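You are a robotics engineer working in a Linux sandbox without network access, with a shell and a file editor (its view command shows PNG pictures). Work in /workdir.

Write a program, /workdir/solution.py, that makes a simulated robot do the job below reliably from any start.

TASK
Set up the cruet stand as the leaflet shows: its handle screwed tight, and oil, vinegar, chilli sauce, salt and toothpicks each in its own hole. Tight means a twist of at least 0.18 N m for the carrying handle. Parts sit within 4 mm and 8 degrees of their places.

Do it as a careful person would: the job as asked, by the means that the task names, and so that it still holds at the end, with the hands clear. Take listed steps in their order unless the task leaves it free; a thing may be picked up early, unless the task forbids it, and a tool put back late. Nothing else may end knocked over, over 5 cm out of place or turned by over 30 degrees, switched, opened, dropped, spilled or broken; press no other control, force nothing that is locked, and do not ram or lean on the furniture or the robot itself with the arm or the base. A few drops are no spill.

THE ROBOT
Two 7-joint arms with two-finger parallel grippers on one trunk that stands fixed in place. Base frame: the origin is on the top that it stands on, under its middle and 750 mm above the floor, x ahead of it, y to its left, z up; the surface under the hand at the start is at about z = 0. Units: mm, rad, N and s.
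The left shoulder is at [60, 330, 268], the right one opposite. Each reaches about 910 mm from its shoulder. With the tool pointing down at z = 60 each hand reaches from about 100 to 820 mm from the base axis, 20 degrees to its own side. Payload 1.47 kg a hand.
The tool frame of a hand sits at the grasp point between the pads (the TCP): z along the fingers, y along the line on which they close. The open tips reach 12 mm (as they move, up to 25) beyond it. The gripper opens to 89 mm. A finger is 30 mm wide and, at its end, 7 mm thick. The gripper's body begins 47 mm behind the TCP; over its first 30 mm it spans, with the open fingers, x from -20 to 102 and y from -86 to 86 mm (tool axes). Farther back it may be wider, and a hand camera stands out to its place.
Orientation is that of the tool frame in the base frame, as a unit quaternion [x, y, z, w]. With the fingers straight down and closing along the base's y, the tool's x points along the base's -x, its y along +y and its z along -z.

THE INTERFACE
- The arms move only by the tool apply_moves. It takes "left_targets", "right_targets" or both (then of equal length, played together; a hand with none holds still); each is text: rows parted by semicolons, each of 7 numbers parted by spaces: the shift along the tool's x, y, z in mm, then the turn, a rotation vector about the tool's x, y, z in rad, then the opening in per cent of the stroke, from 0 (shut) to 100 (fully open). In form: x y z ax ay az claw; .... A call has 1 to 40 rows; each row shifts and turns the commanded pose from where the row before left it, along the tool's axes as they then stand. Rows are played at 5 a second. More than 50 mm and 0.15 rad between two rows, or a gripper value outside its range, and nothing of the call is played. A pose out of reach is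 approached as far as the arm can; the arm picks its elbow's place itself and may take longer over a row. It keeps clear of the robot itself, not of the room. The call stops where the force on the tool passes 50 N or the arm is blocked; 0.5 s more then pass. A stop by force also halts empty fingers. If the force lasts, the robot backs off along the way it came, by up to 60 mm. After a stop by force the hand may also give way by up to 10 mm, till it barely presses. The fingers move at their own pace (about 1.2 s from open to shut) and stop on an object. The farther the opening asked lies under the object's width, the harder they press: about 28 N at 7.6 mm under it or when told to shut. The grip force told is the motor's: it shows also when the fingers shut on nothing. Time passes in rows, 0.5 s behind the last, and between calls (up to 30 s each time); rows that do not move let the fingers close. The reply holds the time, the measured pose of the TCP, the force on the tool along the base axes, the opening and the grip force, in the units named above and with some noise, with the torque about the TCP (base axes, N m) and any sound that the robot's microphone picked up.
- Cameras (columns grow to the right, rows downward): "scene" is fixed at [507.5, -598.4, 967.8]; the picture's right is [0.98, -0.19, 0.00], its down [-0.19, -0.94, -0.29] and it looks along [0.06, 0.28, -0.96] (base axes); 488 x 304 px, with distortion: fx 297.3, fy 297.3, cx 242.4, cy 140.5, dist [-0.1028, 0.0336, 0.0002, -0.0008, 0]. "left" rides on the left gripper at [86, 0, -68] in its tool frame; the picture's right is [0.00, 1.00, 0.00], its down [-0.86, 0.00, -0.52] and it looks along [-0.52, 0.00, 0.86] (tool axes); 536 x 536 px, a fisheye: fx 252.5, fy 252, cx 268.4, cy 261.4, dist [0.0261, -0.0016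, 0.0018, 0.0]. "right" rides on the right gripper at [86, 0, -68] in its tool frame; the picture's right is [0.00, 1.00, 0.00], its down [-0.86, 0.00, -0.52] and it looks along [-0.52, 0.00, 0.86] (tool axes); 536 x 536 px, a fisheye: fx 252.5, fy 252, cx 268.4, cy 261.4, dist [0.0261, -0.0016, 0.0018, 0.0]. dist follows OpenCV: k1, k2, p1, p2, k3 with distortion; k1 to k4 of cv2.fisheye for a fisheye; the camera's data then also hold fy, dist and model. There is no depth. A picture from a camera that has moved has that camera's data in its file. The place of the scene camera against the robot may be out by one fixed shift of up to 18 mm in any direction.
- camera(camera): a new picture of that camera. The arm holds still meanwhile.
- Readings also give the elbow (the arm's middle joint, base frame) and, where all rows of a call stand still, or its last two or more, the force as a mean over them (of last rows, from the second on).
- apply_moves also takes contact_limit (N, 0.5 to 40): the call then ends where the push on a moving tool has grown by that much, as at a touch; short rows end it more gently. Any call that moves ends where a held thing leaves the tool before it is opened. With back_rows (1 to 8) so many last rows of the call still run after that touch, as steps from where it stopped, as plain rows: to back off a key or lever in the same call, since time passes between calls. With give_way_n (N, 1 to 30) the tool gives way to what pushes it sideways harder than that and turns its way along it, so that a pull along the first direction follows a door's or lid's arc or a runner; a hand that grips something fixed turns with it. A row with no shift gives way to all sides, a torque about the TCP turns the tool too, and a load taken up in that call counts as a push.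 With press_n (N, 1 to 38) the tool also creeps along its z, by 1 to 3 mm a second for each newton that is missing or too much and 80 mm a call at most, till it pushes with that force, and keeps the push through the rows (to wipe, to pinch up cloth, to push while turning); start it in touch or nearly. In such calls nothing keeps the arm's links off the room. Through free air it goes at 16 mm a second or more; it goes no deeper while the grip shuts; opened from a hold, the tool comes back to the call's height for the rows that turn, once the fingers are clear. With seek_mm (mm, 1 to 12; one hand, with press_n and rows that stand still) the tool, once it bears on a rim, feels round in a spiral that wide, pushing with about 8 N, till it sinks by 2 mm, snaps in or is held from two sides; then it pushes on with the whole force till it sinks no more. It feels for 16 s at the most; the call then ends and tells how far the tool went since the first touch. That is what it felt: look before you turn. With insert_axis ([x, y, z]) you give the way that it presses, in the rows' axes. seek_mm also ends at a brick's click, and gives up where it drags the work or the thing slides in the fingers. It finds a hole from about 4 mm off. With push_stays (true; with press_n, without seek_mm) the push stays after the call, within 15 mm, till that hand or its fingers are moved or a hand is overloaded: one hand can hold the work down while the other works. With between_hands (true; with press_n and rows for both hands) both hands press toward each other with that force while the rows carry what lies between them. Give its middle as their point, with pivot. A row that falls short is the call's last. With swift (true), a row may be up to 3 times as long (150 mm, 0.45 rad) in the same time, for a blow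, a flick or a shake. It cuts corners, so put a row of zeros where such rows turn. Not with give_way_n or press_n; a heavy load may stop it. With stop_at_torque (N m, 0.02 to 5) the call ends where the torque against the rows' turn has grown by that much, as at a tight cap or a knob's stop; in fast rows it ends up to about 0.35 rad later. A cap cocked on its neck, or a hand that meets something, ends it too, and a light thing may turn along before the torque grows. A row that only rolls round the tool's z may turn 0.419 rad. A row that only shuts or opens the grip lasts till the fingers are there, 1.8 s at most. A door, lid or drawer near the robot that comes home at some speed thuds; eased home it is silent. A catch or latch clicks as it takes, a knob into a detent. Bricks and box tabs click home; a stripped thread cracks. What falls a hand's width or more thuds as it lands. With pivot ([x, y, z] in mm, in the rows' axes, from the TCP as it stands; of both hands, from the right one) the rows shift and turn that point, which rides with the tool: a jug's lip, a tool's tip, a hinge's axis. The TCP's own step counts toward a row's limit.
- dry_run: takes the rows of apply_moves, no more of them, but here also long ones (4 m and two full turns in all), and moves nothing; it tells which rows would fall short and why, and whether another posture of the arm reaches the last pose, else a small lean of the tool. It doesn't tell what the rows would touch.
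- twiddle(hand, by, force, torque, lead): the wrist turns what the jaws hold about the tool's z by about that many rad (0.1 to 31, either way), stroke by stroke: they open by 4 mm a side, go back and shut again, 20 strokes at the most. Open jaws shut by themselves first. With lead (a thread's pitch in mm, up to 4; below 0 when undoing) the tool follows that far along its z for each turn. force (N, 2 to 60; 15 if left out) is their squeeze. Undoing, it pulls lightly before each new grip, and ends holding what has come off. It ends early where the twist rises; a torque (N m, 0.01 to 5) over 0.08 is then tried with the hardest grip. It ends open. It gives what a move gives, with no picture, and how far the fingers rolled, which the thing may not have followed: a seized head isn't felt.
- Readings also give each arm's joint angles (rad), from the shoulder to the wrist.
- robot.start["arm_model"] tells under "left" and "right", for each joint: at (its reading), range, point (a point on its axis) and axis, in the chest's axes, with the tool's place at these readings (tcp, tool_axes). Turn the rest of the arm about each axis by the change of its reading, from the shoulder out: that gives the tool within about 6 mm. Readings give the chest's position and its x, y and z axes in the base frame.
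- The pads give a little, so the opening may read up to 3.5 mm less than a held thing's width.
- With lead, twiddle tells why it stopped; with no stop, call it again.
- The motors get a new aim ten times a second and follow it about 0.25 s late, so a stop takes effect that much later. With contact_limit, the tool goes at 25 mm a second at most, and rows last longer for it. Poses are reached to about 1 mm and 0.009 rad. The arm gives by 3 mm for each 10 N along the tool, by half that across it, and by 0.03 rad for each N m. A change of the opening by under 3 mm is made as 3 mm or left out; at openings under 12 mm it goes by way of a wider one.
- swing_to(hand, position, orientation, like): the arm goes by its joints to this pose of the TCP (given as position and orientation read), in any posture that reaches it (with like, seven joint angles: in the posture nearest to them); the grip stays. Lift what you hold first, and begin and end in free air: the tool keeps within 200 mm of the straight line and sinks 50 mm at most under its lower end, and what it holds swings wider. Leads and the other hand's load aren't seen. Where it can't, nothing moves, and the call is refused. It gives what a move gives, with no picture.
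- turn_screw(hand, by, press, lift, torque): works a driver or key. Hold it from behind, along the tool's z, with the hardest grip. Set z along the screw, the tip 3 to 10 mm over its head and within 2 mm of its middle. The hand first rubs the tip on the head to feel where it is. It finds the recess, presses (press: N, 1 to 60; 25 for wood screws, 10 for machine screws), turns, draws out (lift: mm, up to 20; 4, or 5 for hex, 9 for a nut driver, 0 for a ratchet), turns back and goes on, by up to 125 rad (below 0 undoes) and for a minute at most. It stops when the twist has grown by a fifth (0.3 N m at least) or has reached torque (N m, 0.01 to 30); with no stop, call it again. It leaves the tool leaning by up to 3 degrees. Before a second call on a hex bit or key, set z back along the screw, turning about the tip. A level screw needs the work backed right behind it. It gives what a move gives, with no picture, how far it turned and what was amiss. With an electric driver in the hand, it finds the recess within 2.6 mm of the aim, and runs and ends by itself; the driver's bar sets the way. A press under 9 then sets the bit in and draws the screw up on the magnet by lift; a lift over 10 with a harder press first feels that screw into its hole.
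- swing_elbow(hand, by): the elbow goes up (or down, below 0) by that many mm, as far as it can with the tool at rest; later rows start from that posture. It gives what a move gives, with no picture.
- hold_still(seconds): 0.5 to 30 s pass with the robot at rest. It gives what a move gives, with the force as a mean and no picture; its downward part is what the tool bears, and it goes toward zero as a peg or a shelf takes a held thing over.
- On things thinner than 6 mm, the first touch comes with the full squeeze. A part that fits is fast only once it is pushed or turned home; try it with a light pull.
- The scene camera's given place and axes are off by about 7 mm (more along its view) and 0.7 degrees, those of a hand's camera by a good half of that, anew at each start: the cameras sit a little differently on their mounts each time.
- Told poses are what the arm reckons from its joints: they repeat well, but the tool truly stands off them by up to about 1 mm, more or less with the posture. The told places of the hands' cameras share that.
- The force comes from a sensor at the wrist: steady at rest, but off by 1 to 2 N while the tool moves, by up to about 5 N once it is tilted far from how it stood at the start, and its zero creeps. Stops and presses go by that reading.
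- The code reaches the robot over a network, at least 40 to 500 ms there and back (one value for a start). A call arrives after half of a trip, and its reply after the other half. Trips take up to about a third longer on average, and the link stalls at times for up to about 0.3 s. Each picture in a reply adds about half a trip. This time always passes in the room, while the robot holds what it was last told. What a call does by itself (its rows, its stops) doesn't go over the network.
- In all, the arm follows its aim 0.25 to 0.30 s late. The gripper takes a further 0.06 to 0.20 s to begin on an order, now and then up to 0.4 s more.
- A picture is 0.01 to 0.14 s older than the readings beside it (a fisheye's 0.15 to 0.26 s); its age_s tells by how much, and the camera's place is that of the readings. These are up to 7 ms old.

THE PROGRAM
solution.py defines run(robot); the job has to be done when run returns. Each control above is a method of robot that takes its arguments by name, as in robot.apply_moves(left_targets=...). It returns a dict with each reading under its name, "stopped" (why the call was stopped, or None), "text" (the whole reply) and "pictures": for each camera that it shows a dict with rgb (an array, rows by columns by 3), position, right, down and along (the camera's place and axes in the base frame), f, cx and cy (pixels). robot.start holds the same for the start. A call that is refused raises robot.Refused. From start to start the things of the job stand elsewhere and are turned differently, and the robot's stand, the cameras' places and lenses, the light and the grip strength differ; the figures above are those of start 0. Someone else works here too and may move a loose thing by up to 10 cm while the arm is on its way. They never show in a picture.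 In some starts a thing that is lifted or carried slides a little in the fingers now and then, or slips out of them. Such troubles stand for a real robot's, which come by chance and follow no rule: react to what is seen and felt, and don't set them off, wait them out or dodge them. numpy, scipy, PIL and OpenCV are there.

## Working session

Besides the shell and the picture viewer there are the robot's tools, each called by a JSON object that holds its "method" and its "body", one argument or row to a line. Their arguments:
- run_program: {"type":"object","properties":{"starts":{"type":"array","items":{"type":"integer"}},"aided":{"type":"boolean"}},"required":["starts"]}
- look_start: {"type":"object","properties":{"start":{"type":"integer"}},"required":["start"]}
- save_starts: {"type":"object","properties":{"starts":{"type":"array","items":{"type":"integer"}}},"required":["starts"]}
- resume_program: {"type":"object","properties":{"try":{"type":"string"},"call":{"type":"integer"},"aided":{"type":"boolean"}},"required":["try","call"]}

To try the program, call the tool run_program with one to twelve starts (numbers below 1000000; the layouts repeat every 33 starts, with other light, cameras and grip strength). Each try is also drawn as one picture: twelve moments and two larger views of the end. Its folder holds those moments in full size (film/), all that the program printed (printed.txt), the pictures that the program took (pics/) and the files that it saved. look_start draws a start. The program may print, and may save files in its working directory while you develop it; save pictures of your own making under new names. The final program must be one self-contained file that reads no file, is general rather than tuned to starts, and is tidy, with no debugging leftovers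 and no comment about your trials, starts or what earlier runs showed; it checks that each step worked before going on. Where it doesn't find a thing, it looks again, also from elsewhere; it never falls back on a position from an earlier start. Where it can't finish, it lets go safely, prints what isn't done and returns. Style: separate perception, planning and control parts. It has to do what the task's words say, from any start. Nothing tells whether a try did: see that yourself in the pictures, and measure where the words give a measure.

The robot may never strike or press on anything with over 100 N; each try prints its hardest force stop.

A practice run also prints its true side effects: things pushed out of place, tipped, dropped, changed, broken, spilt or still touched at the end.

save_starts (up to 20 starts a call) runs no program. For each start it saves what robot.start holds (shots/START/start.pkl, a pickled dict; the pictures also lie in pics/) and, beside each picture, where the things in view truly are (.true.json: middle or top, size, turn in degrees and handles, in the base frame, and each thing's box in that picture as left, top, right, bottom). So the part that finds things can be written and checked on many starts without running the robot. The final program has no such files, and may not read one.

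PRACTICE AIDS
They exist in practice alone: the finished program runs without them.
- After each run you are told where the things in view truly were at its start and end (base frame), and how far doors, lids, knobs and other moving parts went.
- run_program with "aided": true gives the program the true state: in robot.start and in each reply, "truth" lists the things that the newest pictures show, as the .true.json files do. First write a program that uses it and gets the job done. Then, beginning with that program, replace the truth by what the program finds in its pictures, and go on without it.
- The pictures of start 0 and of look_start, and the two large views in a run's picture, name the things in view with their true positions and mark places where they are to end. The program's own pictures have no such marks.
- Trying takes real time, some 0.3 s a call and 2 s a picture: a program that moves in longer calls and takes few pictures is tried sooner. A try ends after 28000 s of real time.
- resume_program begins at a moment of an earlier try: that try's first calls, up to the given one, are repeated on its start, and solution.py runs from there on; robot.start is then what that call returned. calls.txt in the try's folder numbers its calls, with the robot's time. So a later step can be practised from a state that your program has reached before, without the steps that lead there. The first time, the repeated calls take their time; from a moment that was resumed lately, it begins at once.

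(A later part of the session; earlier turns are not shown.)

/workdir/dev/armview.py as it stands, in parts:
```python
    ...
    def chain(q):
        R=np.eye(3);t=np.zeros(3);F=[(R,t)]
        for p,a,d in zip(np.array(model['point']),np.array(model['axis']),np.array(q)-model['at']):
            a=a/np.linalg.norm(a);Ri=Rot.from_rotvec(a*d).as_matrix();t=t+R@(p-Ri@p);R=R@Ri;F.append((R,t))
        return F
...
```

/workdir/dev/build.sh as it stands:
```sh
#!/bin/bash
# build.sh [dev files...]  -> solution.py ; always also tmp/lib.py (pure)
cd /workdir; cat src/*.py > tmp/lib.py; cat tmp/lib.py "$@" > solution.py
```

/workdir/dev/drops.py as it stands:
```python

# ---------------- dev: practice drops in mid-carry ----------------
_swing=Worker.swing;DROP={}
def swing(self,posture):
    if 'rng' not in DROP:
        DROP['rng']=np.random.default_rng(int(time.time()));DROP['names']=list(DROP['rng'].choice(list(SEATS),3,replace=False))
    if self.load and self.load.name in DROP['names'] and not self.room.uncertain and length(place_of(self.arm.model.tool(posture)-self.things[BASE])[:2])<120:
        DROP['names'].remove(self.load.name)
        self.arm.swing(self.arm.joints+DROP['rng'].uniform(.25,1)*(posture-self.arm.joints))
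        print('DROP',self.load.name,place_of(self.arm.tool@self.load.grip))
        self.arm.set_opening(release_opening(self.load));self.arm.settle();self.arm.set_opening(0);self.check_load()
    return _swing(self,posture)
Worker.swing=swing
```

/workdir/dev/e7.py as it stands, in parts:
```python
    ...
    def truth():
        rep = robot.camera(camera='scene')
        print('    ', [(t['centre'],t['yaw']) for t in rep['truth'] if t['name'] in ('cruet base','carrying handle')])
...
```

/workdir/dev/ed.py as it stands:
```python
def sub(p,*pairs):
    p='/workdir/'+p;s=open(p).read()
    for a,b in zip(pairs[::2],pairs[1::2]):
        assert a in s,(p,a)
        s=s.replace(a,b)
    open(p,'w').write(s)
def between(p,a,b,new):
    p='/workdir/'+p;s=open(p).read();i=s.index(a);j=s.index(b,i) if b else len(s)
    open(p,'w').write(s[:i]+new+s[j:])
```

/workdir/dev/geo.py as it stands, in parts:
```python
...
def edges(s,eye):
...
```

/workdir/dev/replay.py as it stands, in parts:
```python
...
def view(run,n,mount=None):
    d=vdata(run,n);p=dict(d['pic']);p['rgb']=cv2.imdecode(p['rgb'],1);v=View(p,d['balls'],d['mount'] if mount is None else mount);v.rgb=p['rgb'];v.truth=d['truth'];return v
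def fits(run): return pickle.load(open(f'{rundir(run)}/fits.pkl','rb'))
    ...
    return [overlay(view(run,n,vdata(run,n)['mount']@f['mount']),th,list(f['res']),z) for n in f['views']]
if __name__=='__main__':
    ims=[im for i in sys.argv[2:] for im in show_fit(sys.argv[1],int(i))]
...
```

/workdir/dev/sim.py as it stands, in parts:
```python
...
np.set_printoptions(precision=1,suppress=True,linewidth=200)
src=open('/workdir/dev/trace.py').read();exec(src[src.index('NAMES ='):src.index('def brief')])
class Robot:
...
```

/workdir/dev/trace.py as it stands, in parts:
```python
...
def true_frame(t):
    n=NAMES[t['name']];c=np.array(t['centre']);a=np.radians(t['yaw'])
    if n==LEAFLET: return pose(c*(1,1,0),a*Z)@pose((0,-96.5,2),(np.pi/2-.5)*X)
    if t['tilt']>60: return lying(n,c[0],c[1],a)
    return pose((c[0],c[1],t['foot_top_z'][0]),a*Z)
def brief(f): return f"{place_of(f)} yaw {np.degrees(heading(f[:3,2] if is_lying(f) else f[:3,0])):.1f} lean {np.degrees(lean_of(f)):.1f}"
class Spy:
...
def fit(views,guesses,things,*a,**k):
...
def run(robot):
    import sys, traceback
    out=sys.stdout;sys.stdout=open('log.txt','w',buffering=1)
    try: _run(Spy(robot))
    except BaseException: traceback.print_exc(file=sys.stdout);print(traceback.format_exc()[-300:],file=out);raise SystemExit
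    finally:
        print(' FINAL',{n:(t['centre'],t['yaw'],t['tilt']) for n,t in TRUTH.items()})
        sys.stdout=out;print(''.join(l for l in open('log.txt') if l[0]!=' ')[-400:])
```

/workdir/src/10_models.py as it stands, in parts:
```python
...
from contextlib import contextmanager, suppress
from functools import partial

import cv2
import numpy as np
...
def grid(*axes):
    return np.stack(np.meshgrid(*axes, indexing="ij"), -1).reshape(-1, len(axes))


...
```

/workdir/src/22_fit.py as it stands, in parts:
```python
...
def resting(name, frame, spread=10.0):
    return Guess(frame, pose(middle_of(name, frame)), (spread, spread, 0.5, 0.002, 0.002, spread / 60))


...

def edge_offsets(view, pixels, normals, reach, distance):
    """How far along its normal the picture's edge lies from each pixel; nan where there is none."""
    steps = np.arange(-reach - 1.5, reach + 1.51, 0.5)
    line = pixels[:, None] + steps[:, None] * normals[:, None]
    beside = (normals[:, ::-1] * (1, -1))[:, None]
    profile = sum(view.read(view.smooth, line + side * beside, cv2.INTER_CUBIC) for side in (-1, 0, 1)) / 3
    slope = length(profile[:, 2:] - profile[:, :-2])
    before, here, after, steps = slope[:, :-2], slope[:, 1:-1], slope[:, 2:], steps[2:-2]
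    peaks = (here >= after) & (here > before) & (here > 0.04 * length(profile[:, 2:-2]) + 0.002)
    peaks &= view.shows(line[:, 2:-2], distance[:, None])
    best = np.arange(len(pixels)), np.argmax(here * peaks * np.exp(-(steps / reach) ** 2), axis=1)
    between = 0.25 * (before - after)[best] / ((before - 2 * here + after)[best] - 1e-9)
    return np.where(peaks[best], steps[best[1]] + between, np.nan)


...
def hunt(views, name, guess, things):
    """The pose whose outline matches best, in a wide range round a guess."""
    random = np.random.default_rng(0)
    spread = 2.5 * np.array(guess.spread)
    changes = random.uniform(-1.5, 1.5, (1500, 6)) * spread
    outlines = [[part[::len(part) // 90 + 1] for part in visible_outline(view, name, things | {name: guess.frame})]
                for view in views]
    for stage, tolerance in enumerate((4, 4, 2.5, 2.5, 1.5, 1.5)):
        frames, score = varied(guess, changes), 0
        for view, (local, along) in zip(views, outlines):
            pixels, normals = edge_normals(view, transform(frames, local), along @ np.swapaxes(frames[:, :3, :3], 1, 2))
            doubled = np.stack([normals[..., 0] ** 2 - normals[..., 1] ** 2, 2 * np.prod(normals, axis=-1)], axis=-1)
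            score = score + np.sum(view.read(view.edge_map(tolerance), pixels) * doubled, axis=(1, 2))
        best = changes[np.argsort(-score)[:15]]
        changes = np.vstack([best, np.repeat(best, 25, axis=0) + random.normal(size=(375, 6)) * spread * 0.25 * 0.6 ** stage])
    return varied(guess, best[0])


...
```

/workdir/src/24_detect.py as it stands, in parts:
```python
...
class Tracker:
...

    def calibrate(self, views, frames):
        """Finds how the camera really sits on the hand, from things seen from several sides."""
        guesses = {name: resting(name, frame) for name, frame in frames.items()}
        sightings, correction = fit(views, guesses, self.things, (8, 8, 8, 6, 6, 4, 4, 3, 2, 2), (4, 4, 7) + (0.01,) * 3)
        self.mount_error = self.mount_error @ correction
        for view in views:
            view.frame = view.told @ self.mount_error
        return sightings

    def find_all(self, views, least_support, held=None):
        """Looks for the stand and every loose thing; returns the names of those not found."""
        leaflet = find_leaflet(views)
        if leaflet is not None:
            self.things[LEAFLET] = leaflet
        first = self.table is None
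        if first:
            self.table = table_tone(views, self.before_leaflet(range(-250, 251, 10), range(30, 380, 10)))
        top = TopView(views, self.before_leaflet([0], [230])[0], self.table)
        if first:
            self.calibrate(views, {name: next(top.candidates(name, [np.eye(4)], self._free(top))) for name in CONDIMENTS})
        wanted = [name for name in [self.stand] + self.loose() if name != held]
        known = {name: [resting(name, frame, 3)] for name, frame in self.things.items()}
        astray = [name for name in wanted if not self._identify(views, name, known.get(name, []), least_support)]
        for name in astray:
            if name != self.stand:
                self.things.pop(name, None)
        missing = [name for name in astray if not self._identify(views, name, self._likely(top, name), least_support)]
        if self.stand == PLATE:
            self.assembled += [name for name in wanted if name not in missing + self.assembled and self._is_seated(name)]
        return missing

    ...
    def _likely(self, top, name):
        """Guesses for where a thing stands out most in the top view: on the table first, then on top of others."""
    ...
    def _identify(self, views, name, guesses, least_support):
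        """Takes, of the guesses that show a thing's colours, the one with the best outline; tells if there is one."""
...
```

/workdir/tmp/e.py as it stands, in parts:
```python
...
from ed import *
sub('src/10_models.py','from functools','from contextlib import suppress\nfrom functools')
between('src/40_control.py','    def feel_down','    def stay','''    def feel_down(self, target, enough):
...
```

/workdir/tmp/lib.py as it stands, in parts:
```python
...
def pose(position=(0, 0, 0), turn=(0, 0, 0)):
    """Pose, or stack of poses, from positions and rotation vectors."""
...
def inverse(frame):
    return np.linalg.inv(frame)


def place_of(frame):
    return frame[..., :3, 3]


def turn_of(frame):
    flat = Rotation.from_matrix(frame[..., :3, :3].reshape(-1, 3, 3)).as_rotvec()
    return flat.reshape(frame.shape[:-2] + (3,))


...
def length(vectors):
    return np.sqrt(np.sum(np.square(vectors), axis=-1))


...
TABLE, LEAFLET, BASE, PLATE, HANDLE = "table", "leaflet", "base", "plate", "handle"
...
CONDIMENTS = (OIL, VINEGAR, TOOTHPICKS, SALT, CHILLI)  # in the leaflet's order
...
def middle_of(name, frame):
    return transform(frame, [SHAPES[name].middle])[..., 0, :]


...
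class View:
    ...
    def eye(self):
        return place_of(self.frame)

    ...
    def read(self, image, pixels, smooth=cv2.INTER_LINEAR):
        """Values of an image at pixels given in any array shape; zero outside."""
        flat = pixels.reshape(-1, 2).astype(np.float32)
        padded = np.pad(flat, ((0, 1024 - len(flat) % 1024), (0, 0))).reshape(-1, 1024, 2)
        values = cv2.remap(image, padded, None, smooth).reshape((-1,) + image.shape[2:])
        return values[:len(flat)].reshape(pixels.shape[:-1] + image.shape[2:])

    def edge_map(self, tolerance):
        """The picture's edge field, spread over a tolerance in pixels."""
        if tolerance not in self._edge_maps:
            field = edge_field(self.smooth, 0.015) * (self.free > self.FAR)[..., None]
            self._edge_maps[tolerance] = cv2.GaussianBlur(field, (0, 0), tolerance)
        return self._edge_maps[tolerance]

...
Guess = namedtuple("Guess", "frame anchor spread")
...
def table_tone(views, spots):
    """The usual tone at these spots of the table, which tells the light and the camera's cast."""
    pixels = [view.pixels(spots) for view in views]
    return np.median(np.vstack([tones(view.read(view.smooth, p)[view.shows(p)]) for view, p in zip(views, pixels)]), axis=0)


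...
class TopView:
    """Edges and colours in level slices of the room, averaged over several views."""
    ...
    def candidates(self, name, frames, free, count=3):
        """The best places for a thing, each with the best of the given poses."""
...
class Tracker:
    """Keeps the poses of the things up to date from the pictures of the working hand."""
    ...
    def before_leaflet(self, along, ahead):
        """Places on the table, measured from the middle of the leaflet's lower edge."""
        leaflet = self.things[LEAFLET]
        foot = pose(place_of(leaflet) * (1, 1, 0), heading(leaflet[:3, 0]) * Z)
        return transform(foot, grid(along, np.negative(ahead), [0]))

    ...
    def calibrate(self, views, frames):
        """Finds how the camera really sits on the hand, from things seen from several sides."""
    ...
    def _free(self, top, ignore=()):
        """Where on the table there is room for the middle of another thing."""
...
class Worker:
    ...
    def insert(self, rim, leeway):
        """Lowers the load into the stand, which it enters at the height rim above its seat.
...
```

```bash
cd /workdir; for s in 132 133 134 135 136 137; do echo "== $s"; grep -E "^[A-Z]|JUMP" runs/027_start$s/log.txt | uniq -c | cut -c1-150; done; awk '/^DROP/{f=1} f&&/fit|#/{print; n++} n>34{exit}' runs/027_start136/log.txt | grep -v swing | cut -c1-150
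```

```text
== 132
      1 Setback: the handle has slid in the fingers.
      1 Setback: the handle had to be laid in the open first.
      1 DROP handle [ 405.1 -408.8  108.8]
      1 Setback: the handle is not in the fingers.
      1 DROP toothpicks [ 466.6 -262.8  185.4]
      1 Setback: the toothpicks is not in the fingers.
      1 Setback: the toothpicks had to be laid in the open first.
      1 DROP salt [ 552.  -269.4  132.7]
      1 Setback: the salt is not in the fingers.
      1 All parts are in their places. The handle is tight, at 0.28 N m.
== 133
      1 DROP plate [540.5 377.1 160.4]
      3 Setback: the plate is not in the fingers.
      1 Setback: the handle had to be laid in the open first.
      1 DROP handle [595.7 317.9 125.7]
      1 Setback: the handle is not in the fingers.
      1 DROP oil [503.2 441.5 105.6]
      1 Setback: the oil is not in the fingers.
      9 Setback: the oil is nowhere to be seen.
      1 Giving up: the oil is nowhere to be seen.
      1 Not done: oil, vinegar, toothpicks, salt, chilli sauce.
== 134
      1 DROP handle [564.6 405.7 132. ]
      1 Setback: the handle is not in the fingers.
      1 DROP vinegar [391.7 359.1  99.9]
      1 Setback: the vinegar is not in the fingers.
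      1 DROP salt [448.6 438.3 127.8]
      1 Setback: the salt is not in the fingers.
      1 All parts are in their places. The handle is tight, at 0.29 N m.
== 135
      1 DROP plate [ 297.2 -292.5  145.6]
      1 Setback: the plate is not in the fingers.
      1 Setback: the plate is no longer where it was.
      1 DROP oil [ 275.3 -352.7  127.5]
      1 Setback: the oil is not in the fingers.
      1 DROP toothpicks [ 368.9 -328.9  108.4]
      1 Setback: the toothpicks is not in the fingers.
      1 All parts are in their places. The handle is tight, at 0.24 N m.
== 136
      1 Setback: the base is no longer where it was.
      1 DROP plate [ 411.7 -315.9  145.8]
      1 Setback: the plate is not in the fingers.
      8 Setback: the base is nowhere to be seen.
      1 Giving up: the base is nowhere to be seen.
      1 Not done: plate, handle, oil, vinegar, toothpicks, salt, chilli sauce.
== 137
      1 DROP plate [ 394.6 -314.6  137.5]
      1 Setback: the plate is not in the fingers.
      1 DROP toothpicks [ 557.8 -285.4  178.7]
      1 Setback: the toothpicks is not in the fingers.
      9 Setback: the toothpicks is nowhere to be seen.
      1 Giving up: the toothpicks is nowhere to be seen.
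      1 Not done: toothpicks, salt, chilli sauce.
  #121 288s apply  p [411.1, -316.5, 180.1] w 35.5/0 F [0.4, 0.4, 0.4] Tz 0.0  
  #123 291s apply  p [411.1, -316.5, 180.0] w 0.0/22 F [0.4, 0.4, 0.4] Tz 0.0  
 fit177 base: [ 418.2 -304.6    2.9] yaw 43.6 lean 0.4 moved [-0.4  0.9  0.2] sup 0.41/1591 err [-11.   -0.5   2.6] truetilt 0
 fit178 base: [ 425.7 -298.2    1.1] yaw 43.7 lean 0.2 moved [-0.6  0.1  0.1] sup 0.46/1584 err [-3.2  5.9  0.8] truetilt 0
 fit179 oil: [ 598.9 -181.3   -0.5] yaw -0.1 lean 0.5 moved [-0.1 -0.4 -0.1] sup 0.68/682 err [-1.5  5.  -0.8] truetilt 0
 fit180 vinegar: [ 403.8 -149.5    0.3] yaw 0.5 lean 0.1 moved [ 1.7  1.2 -0.4] sup 0.73/587 err [-3.2  6.5 -0. ] truetilt 0
 fit181 chilli sauce: [ 711.6 -279.6    0.4] yaw -0.1 lean 0.0 moved [-0.2 -0.   0.1] sup 0.74/521 err [-0.3  3.4  0.1] truetilt 0
 fit182 toothpicks: [ 727.2 -174.6    0. ] yaw -16.2 lean 0.2 moved [-0.   0.5  0.2] sup 0.79/450 err [-0.7  4.5  1. ] truetilt 0
 fit183 handle: [ 620.2 -388.8   14.2] yaw 84.5 lean 90.0 moved [ 0.9 -0.3  0. ] sup 0.57/479 err [-1.5  3.9  0.2] truetilt 90
 fit184 handle: [ 628.7 -393.7   13.7] yaw 84.0 lean 90.5 moved [ 0.3 -0.4  0. ] sup 0.56/479 err [ 7.5 -1.  -0.8] truetilt 90
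 fit185 salt: [454.7 -46.5  -1. ] yaw -0.3 lean 0.1 moved [ 1.3  0.2 -0.3] sup 0.70/595 err [-1.3  6.6 -0.1] truetilt 0
 fit186 base: [ 446.7 -277.9    0.2] yaw 44.0 lean 0.0 moved [0.1 0.2 0.2] sup 0.38/1592 err [17.7 26.1 -0.1] truetilt 0
 fit187 base: [ 435.5 -289.7   -2.1] yaw 44.1 lean 0.4 moved [-0.3  0.6  0.3] sup 0.39/1590 err [ 6.6 14.5 -2.4] truetilt 0
 fit188 base: [ 426.  -298.9    0.3] yaw 44.3 lean 0.0 moved [-0.5  1.6  0.3] sup 0.46/1587 err [-3.  5.  0.] truetilt 0
 fit189 base: [ 436.2 -290.    -2.7] yaw 43.8 lean 0.1 moved [-0.5  0.4  0.2] sup 0.37/1593 err [ 7.2 14.1 -3. ] truetilt 0
 fit190 base: [ 466.1 -244.7   -0.2] yaw 134.6 lean 0.0 moved [-0.4  0.9 -0.2] sup 0.37/1344 err [37.2 59.3 -0.5] truetilt 0
 fit191 base: [ 443.9 -244.6   -1.2] yaw 132.0 lean 0.5 moved [-0.1 -0.   0.1] sup 0.34/1279 err [15.2 59.6 -1.4] truetilt 0
 fit192 plate: [ 312.3 -414.8    0. ] yaw 43.7 lean 0.0 moved [0.8 0.8 0. ] sup 0.32/1320 err [-71.7 -65.8 -54. ] truetilt 18
 fit193 plate: [ 318.9 -396.6   -1.3] yaw 37.1 lean 0.2 moved [-0.   0.1  0.1] sup 0.32/1201 err [-65.1 -47.6 -55.3] truetilt 18
 fit194 plate: [ 193.6 -454.2    0. ] yaw -45.1 lean 0.0 moved [-0.4 -1.1  0. ] sup 0.26/1755 err [-190.4 -105.2  -54. ] truetilt 18
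 fit195 plate: [ 182.5 -443.2   -2.4] yaw -45.3 lean 0.4 moved [ 0.6 -0.6  0. ] sup 0.26/1728 err [-201.5  -94.2  -56.4] truetilt 18
 fit196 plate: [ 268.6 -466.9    0.3] yaw 45.3 lean 0.0 moved [-0.4  1.2  0.3] sup 0.25/1749 err [-115.4 -117.9  -53.7] truetilt 18
 fit197 plate: [ 251.6 -452.     0.4] yaw 41.9 lean 0.6 moved [0.4 0.5 0.3] sup 0.33/1776 err [-132.3 -103.1  -53.6] truetilt 18
 fit198 plate: [ 308.9 -412.1   14.6] yaw 35.9 lean 3.3 moved [-0.4  0.5 -0.5] sup 0.28/1689 err [-75.4 -63.6 -39.5] truetilt 18
 fit199 plate: [ 317.4 -408.4    0.2] yaw 38.7 lean 30.3 moved [ 0.5 -0.7  0.2] sup 0.34/1446 err [-70.3 -62.9 -55.2] truetilt 18
 fit200 plate: [ 373.3 -352.9   14.7] yaw 49.6 lean 1.7 moved [-0.9  0.1 -0.3] sup 0.35/1656 err [-10.9  -4.1 -39.3] truetilt 18
 fit201 plate: [ 386.8 -342.2   49. ] yaw 49.8 lean 23.4 moved [-0.7  0.4  1.2] sup 0.45/1556 err [-0.1  4.1 -5.9] truetilt 18
```

```bash
cd /workdir; awk '/^DROP/{exit} /fit|mount|^[A-Z]|==/{print}' runs/027_start136/log.txt | cut -c1-140 | head -60
```

```text
 == survey
 fit0 oil: [ 597.4 -177.7   -0.2] yaw -0.1 lean 0.0 moved [-1.9  5.1 -0.2] sup 0.64/680 err [-2.6  8.3 -0.5] truetilt 0
 fit0 vinegar: [ 401.7 -145.9    0.2] yaw 0.4 lean 0.0 moved [-0.2  1.9  0.2] sup 0.65/749 err [-5.3 10.1 -0.2] truetilt 0
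 fit0 toothpicks: [ 727.  -170.5    0.2] yaw -0.1 lean 0.0 moved [-9.9 -2.7  0.2] sup 0.73/464 err [-1.   8.5  1.1] truetilt 0
 fit0 salt: [452.8 -42.2   0. ] yaw -0.2 lean 0.0 moved [-1.5  0.6  0. ] sup 0.72/593 err [-3.2 10.8  0.9] truetilt 0
 fit0 chilli sauce: [ 711.  -276.    -0.1] yaw -0.0 lean 0.0 moved [-5.8 -0.7 -0.1] sup 0.73/531 err [-1.   7.  -0.5] truetilt 0
 mount [-2.4 -5.9  5.8] [-1.  -0.2 -0. ] 0.6s
 fit1 base: [ 423.1 -295.7    0.6] yaw 43.6 lean 0.0 moved [-1.2 -0.5  0.6] sup 0.58/1366 err [-5.9  8.2  0.3] truetilt 0
 fit2 base: [ 423.4 -295.7   -0.8] yaw 43.6 lean 0.3 moved [-0.2  0.2  0.5] sup 0.52/1365 err [-5.4  8.3 -1.1] truetilt 0
 fit3 base: [ 445.  -275.4   -0.4] yaw 43.6 lean 0.0 moved [-1.9 -0.1 -0.4] sup 0.41/1473 err [16.  28.6 -0.7] truetilt 0
 fit4 base: [ 423.4 -295.7   -0.9] yaw 43.5 lean 0.2 moved [-0.2  0.3  0.7] sup 0.52/1365 err [-5.5  8.3 -1.1] truetilt 0
 fit5 base: [ 453.7 -305.1   -0. ] yaw 34.4 lean 0.0 moved [-0.6  0.2 -0. ] sup 0.34/1475 err [24.7 -1.1 -0.3] truetilt 0
 fit6 base: [ 432.3 -287.5   -2.8] yaw 43.0 lean 0.3 moved [ 0.2 -0.3 -0.1] sup 0.48/1410 err [ 3.1 16.5 -3. ] truetilt 0
 fit7 plate: [ 286.  -473.6    1.4] yaw 114.9 lean 0.1 moved [-0.9  1.7  1.4] sup 0.67/1326 err [-8.   6.4  1.4] truetilt 0
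 fit8 oil: [ 597.7 -177.9   -0.2] yaw -0.1 lean 0.0 moved [-1.7  4.9 -0.2] sup 0.62/687 err [-2.3  8.1 -0.5] truetilt 0
 fit9 oil: [ 625.1 -164.7    0. ] yaw 0.0 lean 0.0 moved [0.8 0.6 0. ] sup 0.40/678 err [25.1 21.3 -0.3] truetilt 0
 fit10 oil: [ 597.8 -177.7    0.9] yaw -0.3 lean 0.5 moved [-0.3  0.2 -0.8] sup 0.65/686 err [-2.7  8.5  0.5] truetilt 0
 fit11 oil: [ 401.9 -145.8    0.2] yaw 0.0 lean 0.0 moved [ 0.  -0.5  0.2] sup 0.65/752 err [-198.1   40.2   -0.2] truetilt 0
 fit12 oil: [  73.5 -575.2   22.5] yaw -143.4 lean 90.0 moved [1.3 0.2 0. ] sup 0.37/410 err [-576.9 -426.5  -40.5] truetilt 0
 fit13 oil: [  90.7 -560.6   23.9] yaw -141.3 lean 89.8 moved [-0.1  0.6 -0. ] sup 0.37/443 err [-558.2 -413.8  -38.9] truetilt 0
 fit14 oil: [ 198.6 -152.3   22.5] yaw 19.8 lean 90.0 moved [-1.8  1.8  0. ] sup 0.33/624 err [-342.4   55.   -40.5] truetilt 0
 fit15 oil: [ 189.2 -160.2   20.4] yaw 21.8 lean 90.2 moved [-0.1  0.8 -0. ] sup 0.37/602 err [-352.6   49.1  -42.8] truetilt 0
 fit16 oil: [  25.4 -627.7   22.5] yaw -138.9 lean 90.0 moved [-1.2 -1.1 -0. ] sup 0.43/483 err [-621.9 -482.9  -40.5] truetilt 0
 fit17 oil: [   2.5 -649.1   22.8] yaw -138.3 lean 90.2 moved [-1.2 -0.9  0. ] sup 0.44/525 err [-644.3 -504.7  -40.4] truetilt 0
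 fit18 oil: [ 601.7 -174.9   14.4] yaw 0.0 lean 1.6 moved [-1.7 -1.3 -0.7] sup 0.39/681 err [ 0.1 12.  14. ] truetilt 0
 fit19 oil: [ 596.8 -178.    -0.4] yaw 2.8 lean 0.7 moved [-0.7  0.2 -1.3] sup 0.67/691 err [-2.7  8.5 -0.7] truetilt 0
 fit20 oil: [ 549.9 -196.1   17.1] yaw 0.0 lean 1.3 moved [-0.7  1.   2.1] sup 0.41/718 err [-48.9 -10.8  16.8] truetilt 0
 fit21 oil: [ 544.5 -198.    -2.1] yaw -11.9 lean 15.5 moved [-0.1 -0.5  0.4] sup 0.42/692 err [-39.1  -8.4  -4.7] truetilt 0
 fit22 oil: [  32.4 -618.    37.5] yaw -138.5 lean 88.2 moved [1.2 0.8 2. ] sup 0.52/434 err [-614.4 -473.5  -23.5] truetilt 0
 fit23 oil: [  11.7 -625.6   73.7] yaw -137.7 lean 102.4 moved [-1.4 -0.6 -0.4] sup 0.50/294 err [-633.5 -480.9   -2.7] truetilt 0
 fit24 oil: [ 169.  -177.1   33.3] yaw 29.9 lean 87.5 moved [-1.1  1.9 -1.5] sup 0.40/592 err [-376.8   40.2  -27. ] truetilt 0
 fit25 oil: [ 153.8 -163.3   -9.3] yaw 24.6 lean 78.8 moved [-0.1  2.1  0.9] sup 0.48/279 err [-390.3   48.3  -60.1] truetilt 0
 fit26 oil: [ 591.8 -179.7   49.1] yaw 0.0 lean 0.7 moved [ 0.  -1.2 -0.9] sup 0.35/656 err [-8.1  7.  48.8] truetilt 0
 fit27 oil: [ 604.  -176.3   10. ] yaw 15.4 lean 7.5 moved [ 0.2 -0.2 -1.1] sup 0.45/724 err [-4.   8.3  9.2] truetilt 0
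 fit28 oil: [ 550.1 -191.6   48.3] yaw 0.0 lean 2.6 moved [ 0.4  0.9 -1.7] sup 0.36/730 err [-50.2  -8.4  47.9] truetilt 0
 fit29 oil: [ 508.4 -217.9   38.8] yaw 7.7 lean 31.5 moved [ 0.4  0.4 -0.7] sup 0.35/666 err [-64.9 -13.   29.3] truetilt 0
 fit30 oil: [  40.6 -604.7   67.4] yaw -142.1 lean 86.8 moved [-3.1 -0.4 -1.6] sup 0.53/367 err [-608.7 -457.2    7.9] truetilt 0
 fit31 oil: [  43.6 -596.2   41.4] yaw -131.4 lean 81.0 moved [-2.5 -3.6 -3.5] sup 0.49/422 err [-597.3 -456.6  -11.8] truetilt 0
 fit32 oil: [ 538.2 -200.5   72. ] yaw 21.1 lean 90.4 moved [-0.2 -0.2 -1. ] sup 0.44/767 err [-3.3  8.   8.5] truetilt 0
 fit33 oil: [ 552.8 -196.8   88.5] yaw 20.8 lean 112.9 moved [-0.4  0.3 -0. ] sup 0.42/689 err [6.7 9.7 1.1] truetilt 0
 fit34 vinegar: [ 401.8 -145.8    0.2] yaw 0.0 lean 0.0 moved [-0.   2.   0.2] sup 0.65/751 err [-5.2 10.2 -0.1] truetilt 0
 fit35 chilli sauce: [ 711.4 -276.2   -0.2] yaw -0.1 lean 0.0 moved [-5.5 -0.9 -0.2] sup 0.76/518 err [-0.6  6.8 -0.5] truetilt 0
 fit36 toothpicks: [ 736.3 -168.5   -0.2] yaw 0.0 lean 0.0 moved [-0.5 -0.7 -0.2] sup 0.51/456 err [ 8.3 10.5  0.8] truetilt 0
 fit37 toothpicks: [ 728.1 -171.5   -1.2] yaw -16.8 lean 0.2 moved [-2.2  1.3  0.7] sup 0.70/460 err [ 0.2  7.6 -0.2] truetilt 0
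 fit38 handle: [ 618.5 -386.    14.1] yaw 84.0 lean 90.0 moved [-2.6 -1.   0.3] sup 0.58/619 err [-2.8  6.7  0.1] truetilt 90
 fit39 handle: [ 618.7 -386.4   13.2] yaw 84.2 lean 90.0 moved [-0.5  0.4  0.4] sup 0.59/620 err [-2.7  6.3 -0.8] truetilt 90
 fit40 handle: [353.3 -37.4  13.8] yaw 28.4 lean 90.0 moved [-0.1  1.5 -0. ] sup 0.49/502 err [-225.3  326.7   -0.2] truetilt 90
 fit41 handle: [347.2 -17.4  15.6] yaw 27.3 lean 89.9 moved [ 0.4 -1.4 -0.1] sup 0.50/166 err [-230.9  345.9    1.7] truetilt 90
 fit42 handle: [ 336.  -314.1   13.7] yaw -51.9 lean 90.0 moved [-1.9  0.4 -0.1] sup 0.39/452 err [-257.1  -19.4   -0.3] truetilt 90
 fit43 handle: [ 320.2 -312.8   12.9] yaw -29.9 lean 90.2 moved [-0.3 -0.5 -0.1] sup 0.41/544 err [-259.1   -2.2   -1.4] truetilt 90
 fit44 handle: [ -63.8 -231.7   -0.1] yaw 0.0 lean 0.0 moved [ 1.9  1.1 -0.1] sup 0.45/117 err [-690.8  106.3   40.9] truetilt 90
 fit45 handle: [ -33.8 -221.5   -1.4] yaw 10.6 lean 0.4 moved [-3.   2.   0.1] sup 0.27/155 err [-660.9  116.1   39.6] truetilt 90
 fit46 handle: [ -29.7 -290.5    0. ] yaw -0.0 lean 0.0 moved [ 0.9 -0.2  0. ] sup 0.51/173 err [-656.7   47.5   41. ] truetilt 90
 fit47 handle: [ -29.8 -289.8   -1.6] yaw 24.4 lean 0.4 moved [-1.   0.6  0. ] sup 0.49/173 err [-657.2   48.5   39.4] truetilt 90
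 fit48 handle: [ 445.9 -291.8    0.1] yaw -0.0 lean 0.0 moved [1.6 0.9 0.1] sup 0.40/586 err [-181.1   46.2   41.1] truetilt 90
 fit49 handle: [ 434.1 -282.9    2.7] yaw -10.7 lean 0.4 moved [0.5 0.8 0.1] sup 0.42/566 err [-193.1   55.4   43.7] truetilt 90
 fit50 handle: [ -31.3 -598.9   14.7] yaw -0.1 lean 4.4 moved [-0.2 -0.6 -0.5] sup 0.40/264 err [-655.3 -257.9   55.5] truetilt 90
 fit51 handle: [ -17.  -613.5   23.8] yaw -2.8 lean 6.6 moved [-0.2  0.2  0.8] sup 0.48/286 err [-637.7 -275.6   64.5] truetilt 90
 fit52 handle: [ -67.9 -269.    15.2] yaw -0.0 lean 2.3 moved [-0.2 -0.4  0.2] sup 0.47/160 err [-692.8   69.8   56.2] truetilt 90
 fit53 handle: [ -62.7 -258.9   56.5] yaw 1.3 lean 27.0 moved [-0.1  0.7 -1.9] sup 0.58/88 err [-701.7   57.1   91.5] truetilt 90
```

```bash
cd /workdir; awk '/^DROP/{exit} /fit|mount|^[A-Z]|==/{print}' runs/027_start136/log.txt | cut -c1-140 | tail -n +61 | awk '/mount|^[A-Z]|==/{print prev; print} {prev=$0}' | uniq | head -40; grep -h -m1 "^ mount" runs/02[0167]*/log.txt | head -40; python3 dev/replay.py runs/027_start136 0; python3 -c "
import cv2,numpy as np
m=cv2.imread('tmp/m.png');w=m.shape[1]//5
m=np.vstack([m[:,:3*w],np.pad(m[:,3*w:],((0,0),(0,w),(0,0)))]);cv2.imwrite('tmp/m.png',cv2.resize(m,None,fx=.62,fy=.62,interpolation=cv2.INTER_AREA))"
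```

```text
 fit110 handle: [432.   41.1  54.8] yaw 95.1 lean 101.2 moved [ 0.5 -0.1 -0.4] sup 0.37/396 err [-199.8  432.8   30.1] truetilt 90
 == views_of_stand
 fit112 base: [ 416.7 -306.6    2.3] yaw 43.2 lean 0.4 moved [-0.3  0.1  0.7] sup 0.78/292 err [-12.5  -2.5   2. ] truetilt 0
Setback: the base is no longer where it was.
 == survey
 fit169 salt: [452.7 -42.5  -0. ] yaw 0.0 lean 0.0 moved [-0.2 -0.1  0. ] sup 0.63/989 err [-3.3 10.6  0.9] truetilt 0
 == views_of_stand
 fit171 handle: [ 618.6 -388.4   14.2] yaw 83.8 lean 90.0 moved [ 0.5 -2.4  0.1] sup 0.52/1552 err [-2.4  4.3  0.2] truetilt 90
 mount [1.3 0.4 3.1] [-0.4 -0.   0. ] 4.9s
 == take_hold plate
 fit176 plate: [ 286.3 -471.4  144.8] yaw 115.0 lean 0.8 moved [-0.1  1.  -0.1] sup 0.91/223 err [-7.8  7.7  1.8] truetilt 0
 == insert
 == carry
 mount [ 2.6  1.3 -2.3] [-0.4 -0.1 -0.2] 1.2s
 mount [-3.3  4.4 -3.8] [-0.5  0.  -0.3] 0.9s
 mount [ 0.9  3.5 -6.8] [-0.2 -0.3 -0.1] 0.9s
 mount [-0.3  2.9 -0.2] [-0.   0.2  0.2] 1.0s
 mount [ 3.5 -1.5  6.2] [-0.1 -0.5 -0. ] 1.0s
 mount [ 0.5  0.3 -0.7] [-0.4 -0.2 -0. ] 1.2s
 mount [-0.9  2.4 -2.7] [ 0.   0.  -0.7] 0.7s
 mount [ 5.1 -4.4  2.7] [-0.1  0.1 -0.1] 0.5s
 mount [ 3.9 -0.2  1.6] [ 0.  -0.1  0.1] 0.5s
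 mount [ 0.5 -0.6  1.1] [-0.   0.3  0.2] 0.7s
 mount [ 4.8 -0.2  0.6] [ 0.1 -0.2  0.1] 0.9s
 mount [ 1.5  3.4 -2.2] [-0.1 -0.4 -0. ] 0.7s
 mount [1.3 1.2 6.1] [ 0.1 -0.1  0. ] 0.7s
 mount [1.7 5.4 8.1] [0.2 0.2 0.8] 0.5s
 mount [-1.  -0.5 -6.5] [ 0.1  0.  -0.1] 0.7s
 mount [ 4.5 -0.7 -1.6] [ 0.  -0.3 -0.1] 0.5s
 mount [4.  5.3 6. ] [-0.2  0.   0.6] 1.1s
 mount [-4.6  2.2  0.9] [0.1 0.1 0.2] 0.5s
 mount [-1.4  2.1 -2.8] [-0.2 -0.1 -0.1] 0.6s
 mount [ 1.9  3.9 -1.9] [-0.1 -0.4 -0. ] 0.8s
 mount [4.1 5.1 5.9] [-0.2  0.   0.6] 0.6s
 mount [-4.4  2.6  0.7] [0.2 0.1 0.1] 0.6s
 mount [-1.5  2.5 -3.1] [-0.2 -0.  -0.1] 0.7s
 mount [-1.  -1.2  0.4] [ 0.3  0.1 -0.5] 0.7s
 mount [ 1.1  1.4 -1.7] [-0.5 -0.4  0.2] 0.8s
 mount [-1.1  0.7 -1.3] [-0.2  0.   0.2] 0.5s
 mount [2.2 2.9 2.8] [-0.1  0.6  0.1] 0.6s
 mount [-2.4 -5.9  5.8] [-1.  -0.2 -0. ] 0.6s
 mount [2.7 1.  7.9] [-0.1 -0.3  0.4] 0.5s
```

View /workdir/tmp/m.png

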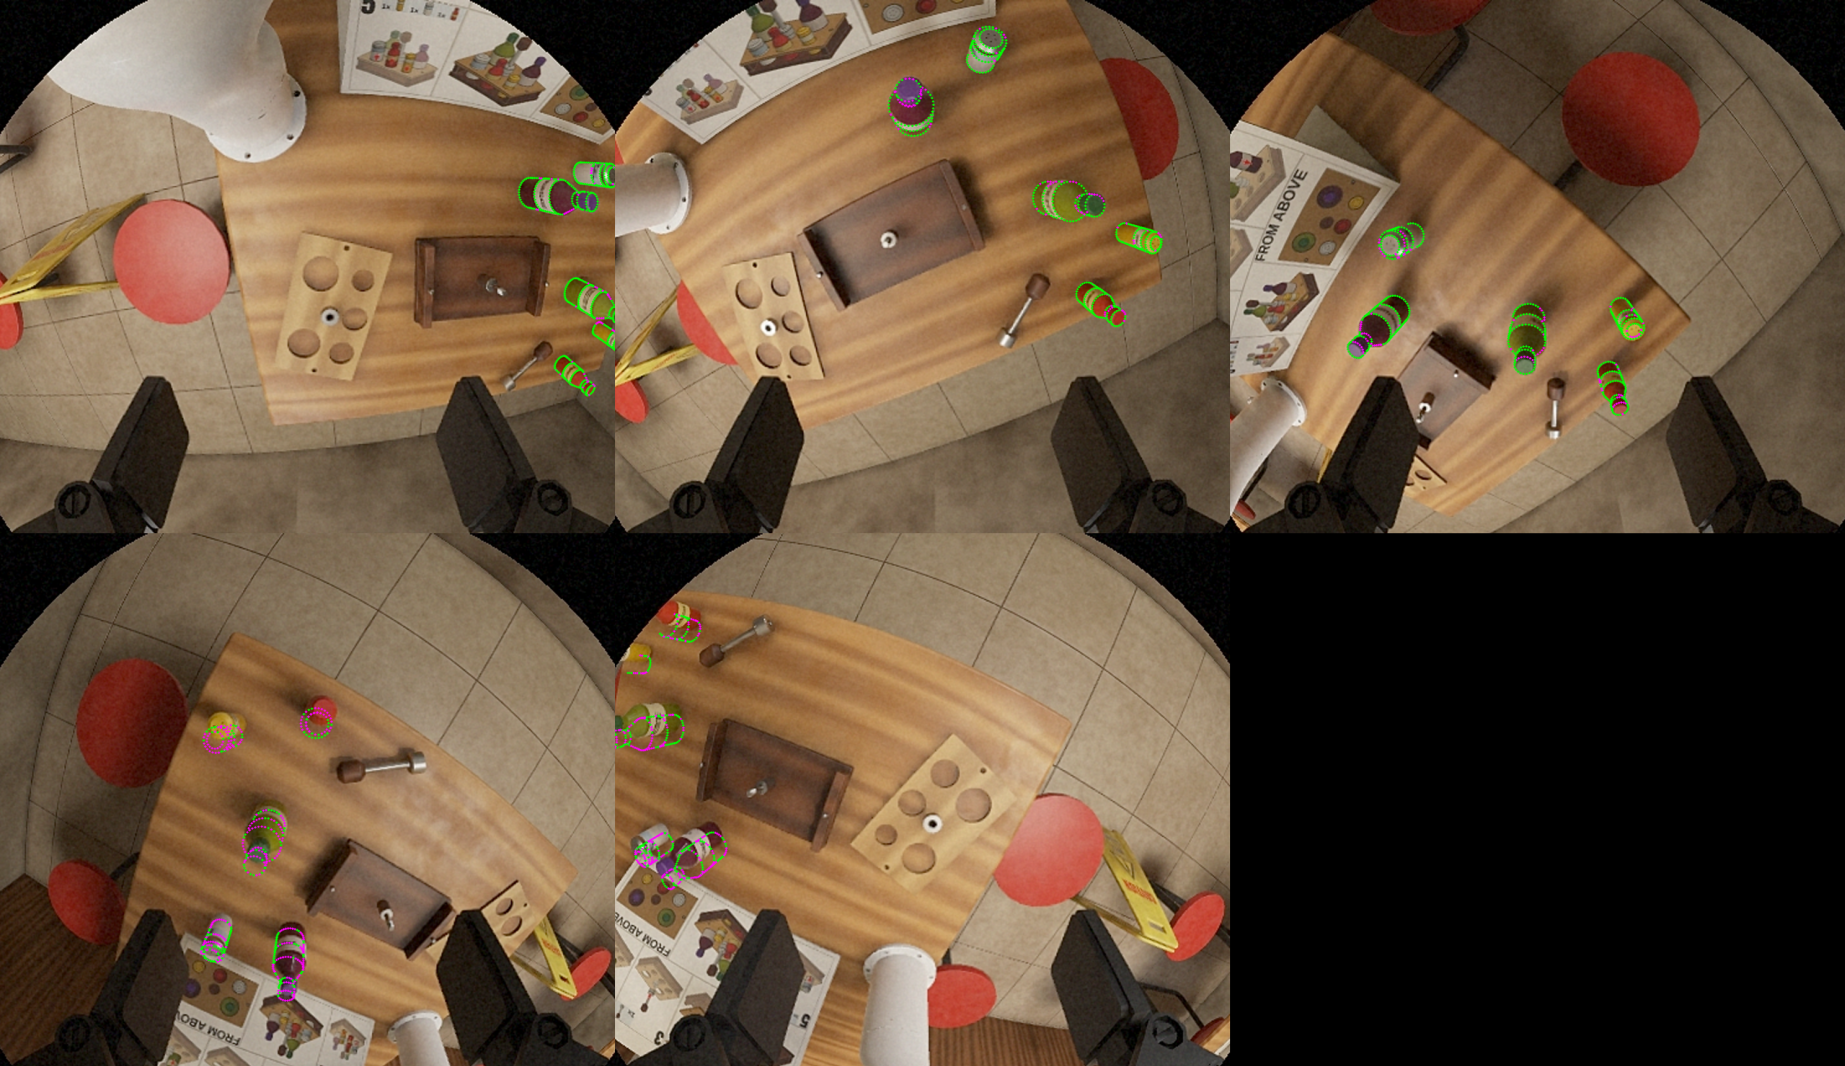

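```bash
cd /workdir; cat > dev/caltest.py <<'EOF'
"""caltest.py: convergence of the first calibration under added mount errors"""
from replay import *
import time,multiprocessing as mp
src=open('/workdir/dev/trace.py').read();exec(src[src.index('NAMES ='):src.index('def brief')])
def one(run):
    F=fits(run);f=F[0];views=[view(run,n,np.eye(4)) for n in f['views']];truth={n:true_frame(t) for n,t in views[-1].truth.items()}
    g={n:Guess(truth[n],pose(middle_of(n,truth[n])),(.5,.5,.5,.002,.002,.01)) for n in (*CONDIMENTS,BASE,PLATE) if n in truth}
    s,m=fit(views,g,{},(12,12,12,8,8,8,6,6,4,4,3,2,2),(8,8,12,.03,.03,.03))
    out=f"{run[-12:]} true {place_of(m)} {np.degrees(turn_of(m))} sup {np.mean([x.support for x in s.values()]):.2f} |"
    told=[v.told@m for v in views];rng=np.random.default_rng(int(run.split('start')[1]));bad=0
    for k in range(6):
        e=m if k==0 else pose(rng.normal(size=3)*(3,3,4.5)*1.5,np.radians(rng.normal(size=3)*.35*1.5))
        for v,t in zip(views,told): v.told=t@inverse(e);v.frame=v.told
        t=Tracker();t.things[LEAFLET]=f['things'][LEAFLET];t.table=table_tone(views,t.before_leaflet(range(-250, 251, 10), range(30, 380, 10)))
        top=TopView(views,t.before_leaflet([0],[230])[0],t.table);t0=time.time()
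        r=t.calibrate(views,{name: next(top.candidates(name, [np.eye(4)], t._free(top))) for name in CONDIMENTS})
        err=np.median([length((place_of(x.frame)-place_of(truth[n]))[:2]) for n,x in r.items()]);bad+=err>3
        out+=f" {err:.1f}"
    return out+f' {time.time()-t0:.1f}s',bad
if __name__=='__main__':
    runs=sorted(glob.glob('/workdir/runs/027*')+glob.glob('/workdir/runs/021*'));n=0
    with mp.Pool(2) as p:
        for o,b in p.imap(one,runs): print(o,flush=True);n+=b
    print('bad',n)
EOF
export OMP_NUM_THREADS=1 OPENBLAS_NUM_THREADS=1; time python3 dev/caltest.py
```

```text
021_start101 true [ 4.15 -0.18  1.53] [ 0.07 -0.13  0.03] sup 0.85 | 1.2 7.5 1.2 0.8 1.2 1.2 3.1s
021_start102 true [-0.41 -0.26  1.31] [0.03 0.42 0.23] sup 0.84 | 2.0 11.3 6.0 2.1 2.0 11.4 3.3s
021_start103 true [ 5.15 -0.06  0.59] [ 0.13 -0.2   0.15] sup 0.85 | 1.0 1.6 11.6 0.8 1.1 1.0 3.9s
021_start106 true [ 1.25  3.51 -2.43] [-0.11 -0.36 -0.06] sup 0.84 | 1.6 1.6 1.6 1.6 1.7 1.5 4.3s
021_start107 true [0.87 1.12 6.21] [ 0.05 -0.07 -0.01] sup 0.84 | 0.8 13.6 2.1 6.5 0.8 1.1 3.1s
021_start111 true [2.47 5.72 7.98] [0.26 0.17 0.74] sup 0.87 | 1.0 1.0 1.5 1.1 14.9 0.9 3.6s
021_start115 true [-1.68 -1.06 -6.7 ] [-0.01  0.08 -0.19] sup 0.81 | 1.6 10.1 1.3 6.4 1.4 1.5 3.6s
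021_start119 true [ 4.42 -0.36 -2.36] [ 0.06 -0.28 -0.11] sup 0.85 | 0.6 3.2 0.7 0.9 1.6 7.5 3.1s
021_start120 true [4.2  5.08 6.02] [-0.21  0.02  0.59] sup 0.87 | 0.3 0.3 0.3 2.4 0.6 0.3 5.5s
021_start128 true [-3.9   2.51  1.19] [0.18 0.   0.11] sup 0.84 | 0.8 10.1 5.4 1.4 2.9 13.7 3.8s
/021_start99 true [-0.97  2.16 -2.79] [-0.23 -0.08 -0.14] sup 0.82 | 0.5 3.8 1.2 0.7 0.6 13.3 3.6s
027_start132 true [-1.72 -1.3   0.25] [ 0.3   0.13 -0.57] sup 0.83 | 1.4 1.2 1.3 2.4 1.2 0.9 3.7s
027_start133 true [ 1.5   1.55 -1.74] [-0.48 -0.41  0.13] sup 0.86 | 0.5 0.5 8.4 19.8 13.1 0.5 3.4s
027_start134 true [-1.28  0.97 -1.61] [-0.14  0.05  0.15] sup 0.86 | 0.8 0.8 1.0 0.8 13.9 11.6 3.4s
027_start135 true [2.18 3.21 2.77] [-0.02  0.56  0.09] sup 0.85 | 0.6 10.5 0.6 24.4 9.4 0.5 4.5s
027_start136 true [-1.51  4.17 15.88] [-0.57  0.1  -0.14] sup 0.85 | 8.7 3.6 0.7 0.6 0.7 0.7 3.5s
027_start137 true [2.9  0.88 8.11] [-0.13 -0.26  0.42] sup 0.80 | 1.8 1.1 13.8 7.4 8.9 1.3 4.2s
bad 30
real	4m34.016s
user	7m34.967s
sys	0m8.898s
```

```bash
cd /workdir; cat > /tmp/p5.py <<'EOF'
import sys;sys.path.insert(0,'/workdir/dev')
from ed import *
F='src/22_fit.py'
sub(F,'''def edge_offsets(view, pixels, normals, reach, distance):
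    """How far along its normal the picture's edge lies from each pixel; nan where there is none."""
''','''def edge_match(view, pixels, normals, tolerance):
    """How well each of a stack of outlines lies on the picture's edges."""
    doubled = np.stack([normals[..., 0] ** 2 - normals[..., 1] ** 2, 2 * np.prod(normals, axis=-1)], axis=-1)
    return np.sum(view.read(view.edge_map(tolerance), pixels) * doubled, axis=(1, 2))


def edge_offsets(view, pixels, normals, reach, distance):
    """How far along its normal the picture's edge lies from each pixel; nan where there is none."""
    if reach > 10:  # so far off, only the outline as a whole can be told from other edges
        shifts = grid(*[np.arange(-reach, reach + 1, 1.5)] * 2)
        return normals @ shifts[np.argmax(edge_match(view, pixels + shifts[:, None], normals, 1.5))]
''','''            doubled = np.stack([normals[..., 0] ** 2 - normals[..., 1] ** 2, 2 * np.prod(normals, axis=-1)], axis=-1)
            score = score + np.sum(view.read(view.edge_map(tolerance), pixels) * doubled, axis=(1, 2))
''','''            score = score + edge_match(view, pixels, normals, tolerance)
''')
D='src/24_detect.py'
sub(D,"sightings, correction = fit(views, guesses, self.things, (8, 8, 8, 6, 6, 4, 4, 3, 2, 2), (4, 4, 7) + (0.01,) * 3)",
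"""reaches = (30, 30, 18, 12, 6, 6, 4, 4, 3, 2, 2)
        sightings, correction = fit(views, guesses, self.things, reaches, (4, 4, 7) + (0.01,) * 3)""")
between(D,"        known = {name:","        if self.stand == PLATE:\n            self.assembled +=",'''        missing = [name for name in wanted if not self._identify(views, name, known.get(name, []), least_support)]
        for name in set(missing) - {self.stand}:
            self.things.pop(name, None)
        while missing:  # each thing that is found may explain why another one is partly hidden
            found = [name for name in missing
                     if self._identify(views, name, chain(known.get(name, []), self._likely(top, name)), least_support)]
            if not found:
                break
            missing = [name for name in missing if name not in found]
''')
sub(D,"        missing = [name for name in wanted if not self._identify(views, name, known","        known = {name: [resting(name, frame, 3)] for name, frame in self.things.items()}\n        missing = [name for name in wanted if not self._identify(views, name, known")
sub('src/10_models.py',"from functools import partial\n","from functools import partial\nfrom itertools import chain\n")
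EOF
python3 /tmp/p5.py; dev/build.sh dev/trace.py; export OMP_NUM_THREADS=1 OPENBLAS_NUM_THREADS=1; sed -i 's/(12,12,12,8,8,8,6,6,4,4,3,2,2)/(10,10,10,8,8,8,6,6,4,4,3,2,2)/' dev/caltest.py; time python3 dev/caltest.py | cut -c1-13,60-
```

```text
021_start101 up 0.85 | 1.2 1.2 1.4 1.3 1.3 1.2 3.8s
021_start102 0.84 | 2.0 2.1 2.1 2.1 2.0 2.2 4.1s
021_start103 up 0.84 | 0.9 0.8 1.3 0.9 1.1 0.9 4.5s
021_start106 up 0.84 | 1.7 1.6 1.6 1.6 1.7 1.6 4.6s
021_start107 0.84 | 0.8 1.0 1.0 1.0 0.9 0.9 3.9s
021_start111 7 | 1.0 1.0 0.9 1.0 0.9 0.9 3.5s
021_start115 up 0.81 | 1.4 1.9 1.4 1.9 1.4 1.5 3.6s
021_start119 up 0.85 | 0.6 0.7 0.7 0.9 1.2 0.8 2.4s
021_start120 0.87 | 0.3 0.3 0.3 0.3 0.3 0.3 3.6s
021_start128 0.84 | 0.7 1.4 1.3 1.4 1.4 1.7 3.1s
/021_start99 up 0.82 | 0.6 0.7 0.7 0.6 0.5 0.8 3.7s
027_start132 up 0.83 | 1.3 1.3 1.3 1.2 1.3 1.2 3.2s
027_start133 up 0.86 | 0.5 0.5 0.8 1.3 0.7 0.5 2.9s
027_start134 up 0.86 | 0.8 0.8 0.9 0.8 0.9 0.9 2.6s
027_start135 0.85 | 0.5 0.8 0.6 1.5 0.7 0.5 3.7s
027_start136 up 0.85 | 0.7 0.7 0.7 0.8 0.7 0.7 3.5s
027_start137 0.80 | 1.8 0.7 2.1 1.6 1.9 1.3 3.5s
bad 0
real	4m8.487s
user	7m33.954s
sys	0m7.923s
```

```bash
cd /workdir; cat > /tmp/p6.py <<'EOF'
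import sys;sys.path.insert(0,'/workdir/dev')
from ed import *
D='src/24_detect.py'
sub(D,"def calibrate(self, views, frames):","def calibrate(self, views, frames, first_reaches=(8, 8)):",
"reaches = (30, 30, 18, 12, 6, 6, 4, 4, 3, 2, 2)","reaches = first_reaches + (6, 6, 4, 4, 3, 2, 2)",
"""            self.calibrate(views, {name: next(top.candidates(name, [np.eye(4)], self._free(top))) for name in CONDIMENTS})
""","""            upright = {name: next(top.candidates(name, [np.eye(4)], self._free(top))) for name in CONDIMENTS}
            self.calibrate(views, upright, first_reaches=(30, 30, 18, 12))
            top = TopView(views, middle, self.table)
""","""        top = TopView(views, self.before_leaflet([0], [230])[0], self.table)
""","""        middle = self.before_leaflet([0], [230])[0]
        top = TopView(views, middle, self.table)
""")
EOF
python3 /tmp/p6.py; sed -e "s/DROP\['names'\]=list(.*$/DROP['names']=[PLATE]*2/" -e 's/uniform(.25,1)/uniform(.4,1)/' dev/drops.py > dev/drops2.py; cat >> dev/drops2.py <<'EOF'
def fit_handle(worker): print('Plate done');raise SystemExit
ATTEMPTS=6
EOF
dev/build.sh dev/trace.py dev/drops2.py; sed -i 's/^    except BaseException: traceback/    except SystemExit: pass\n    except BaseException: traceback/' dev/trace.py; dev/build.sh dev/trace.py dev/drops2.py
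```

```text
(no output)
```

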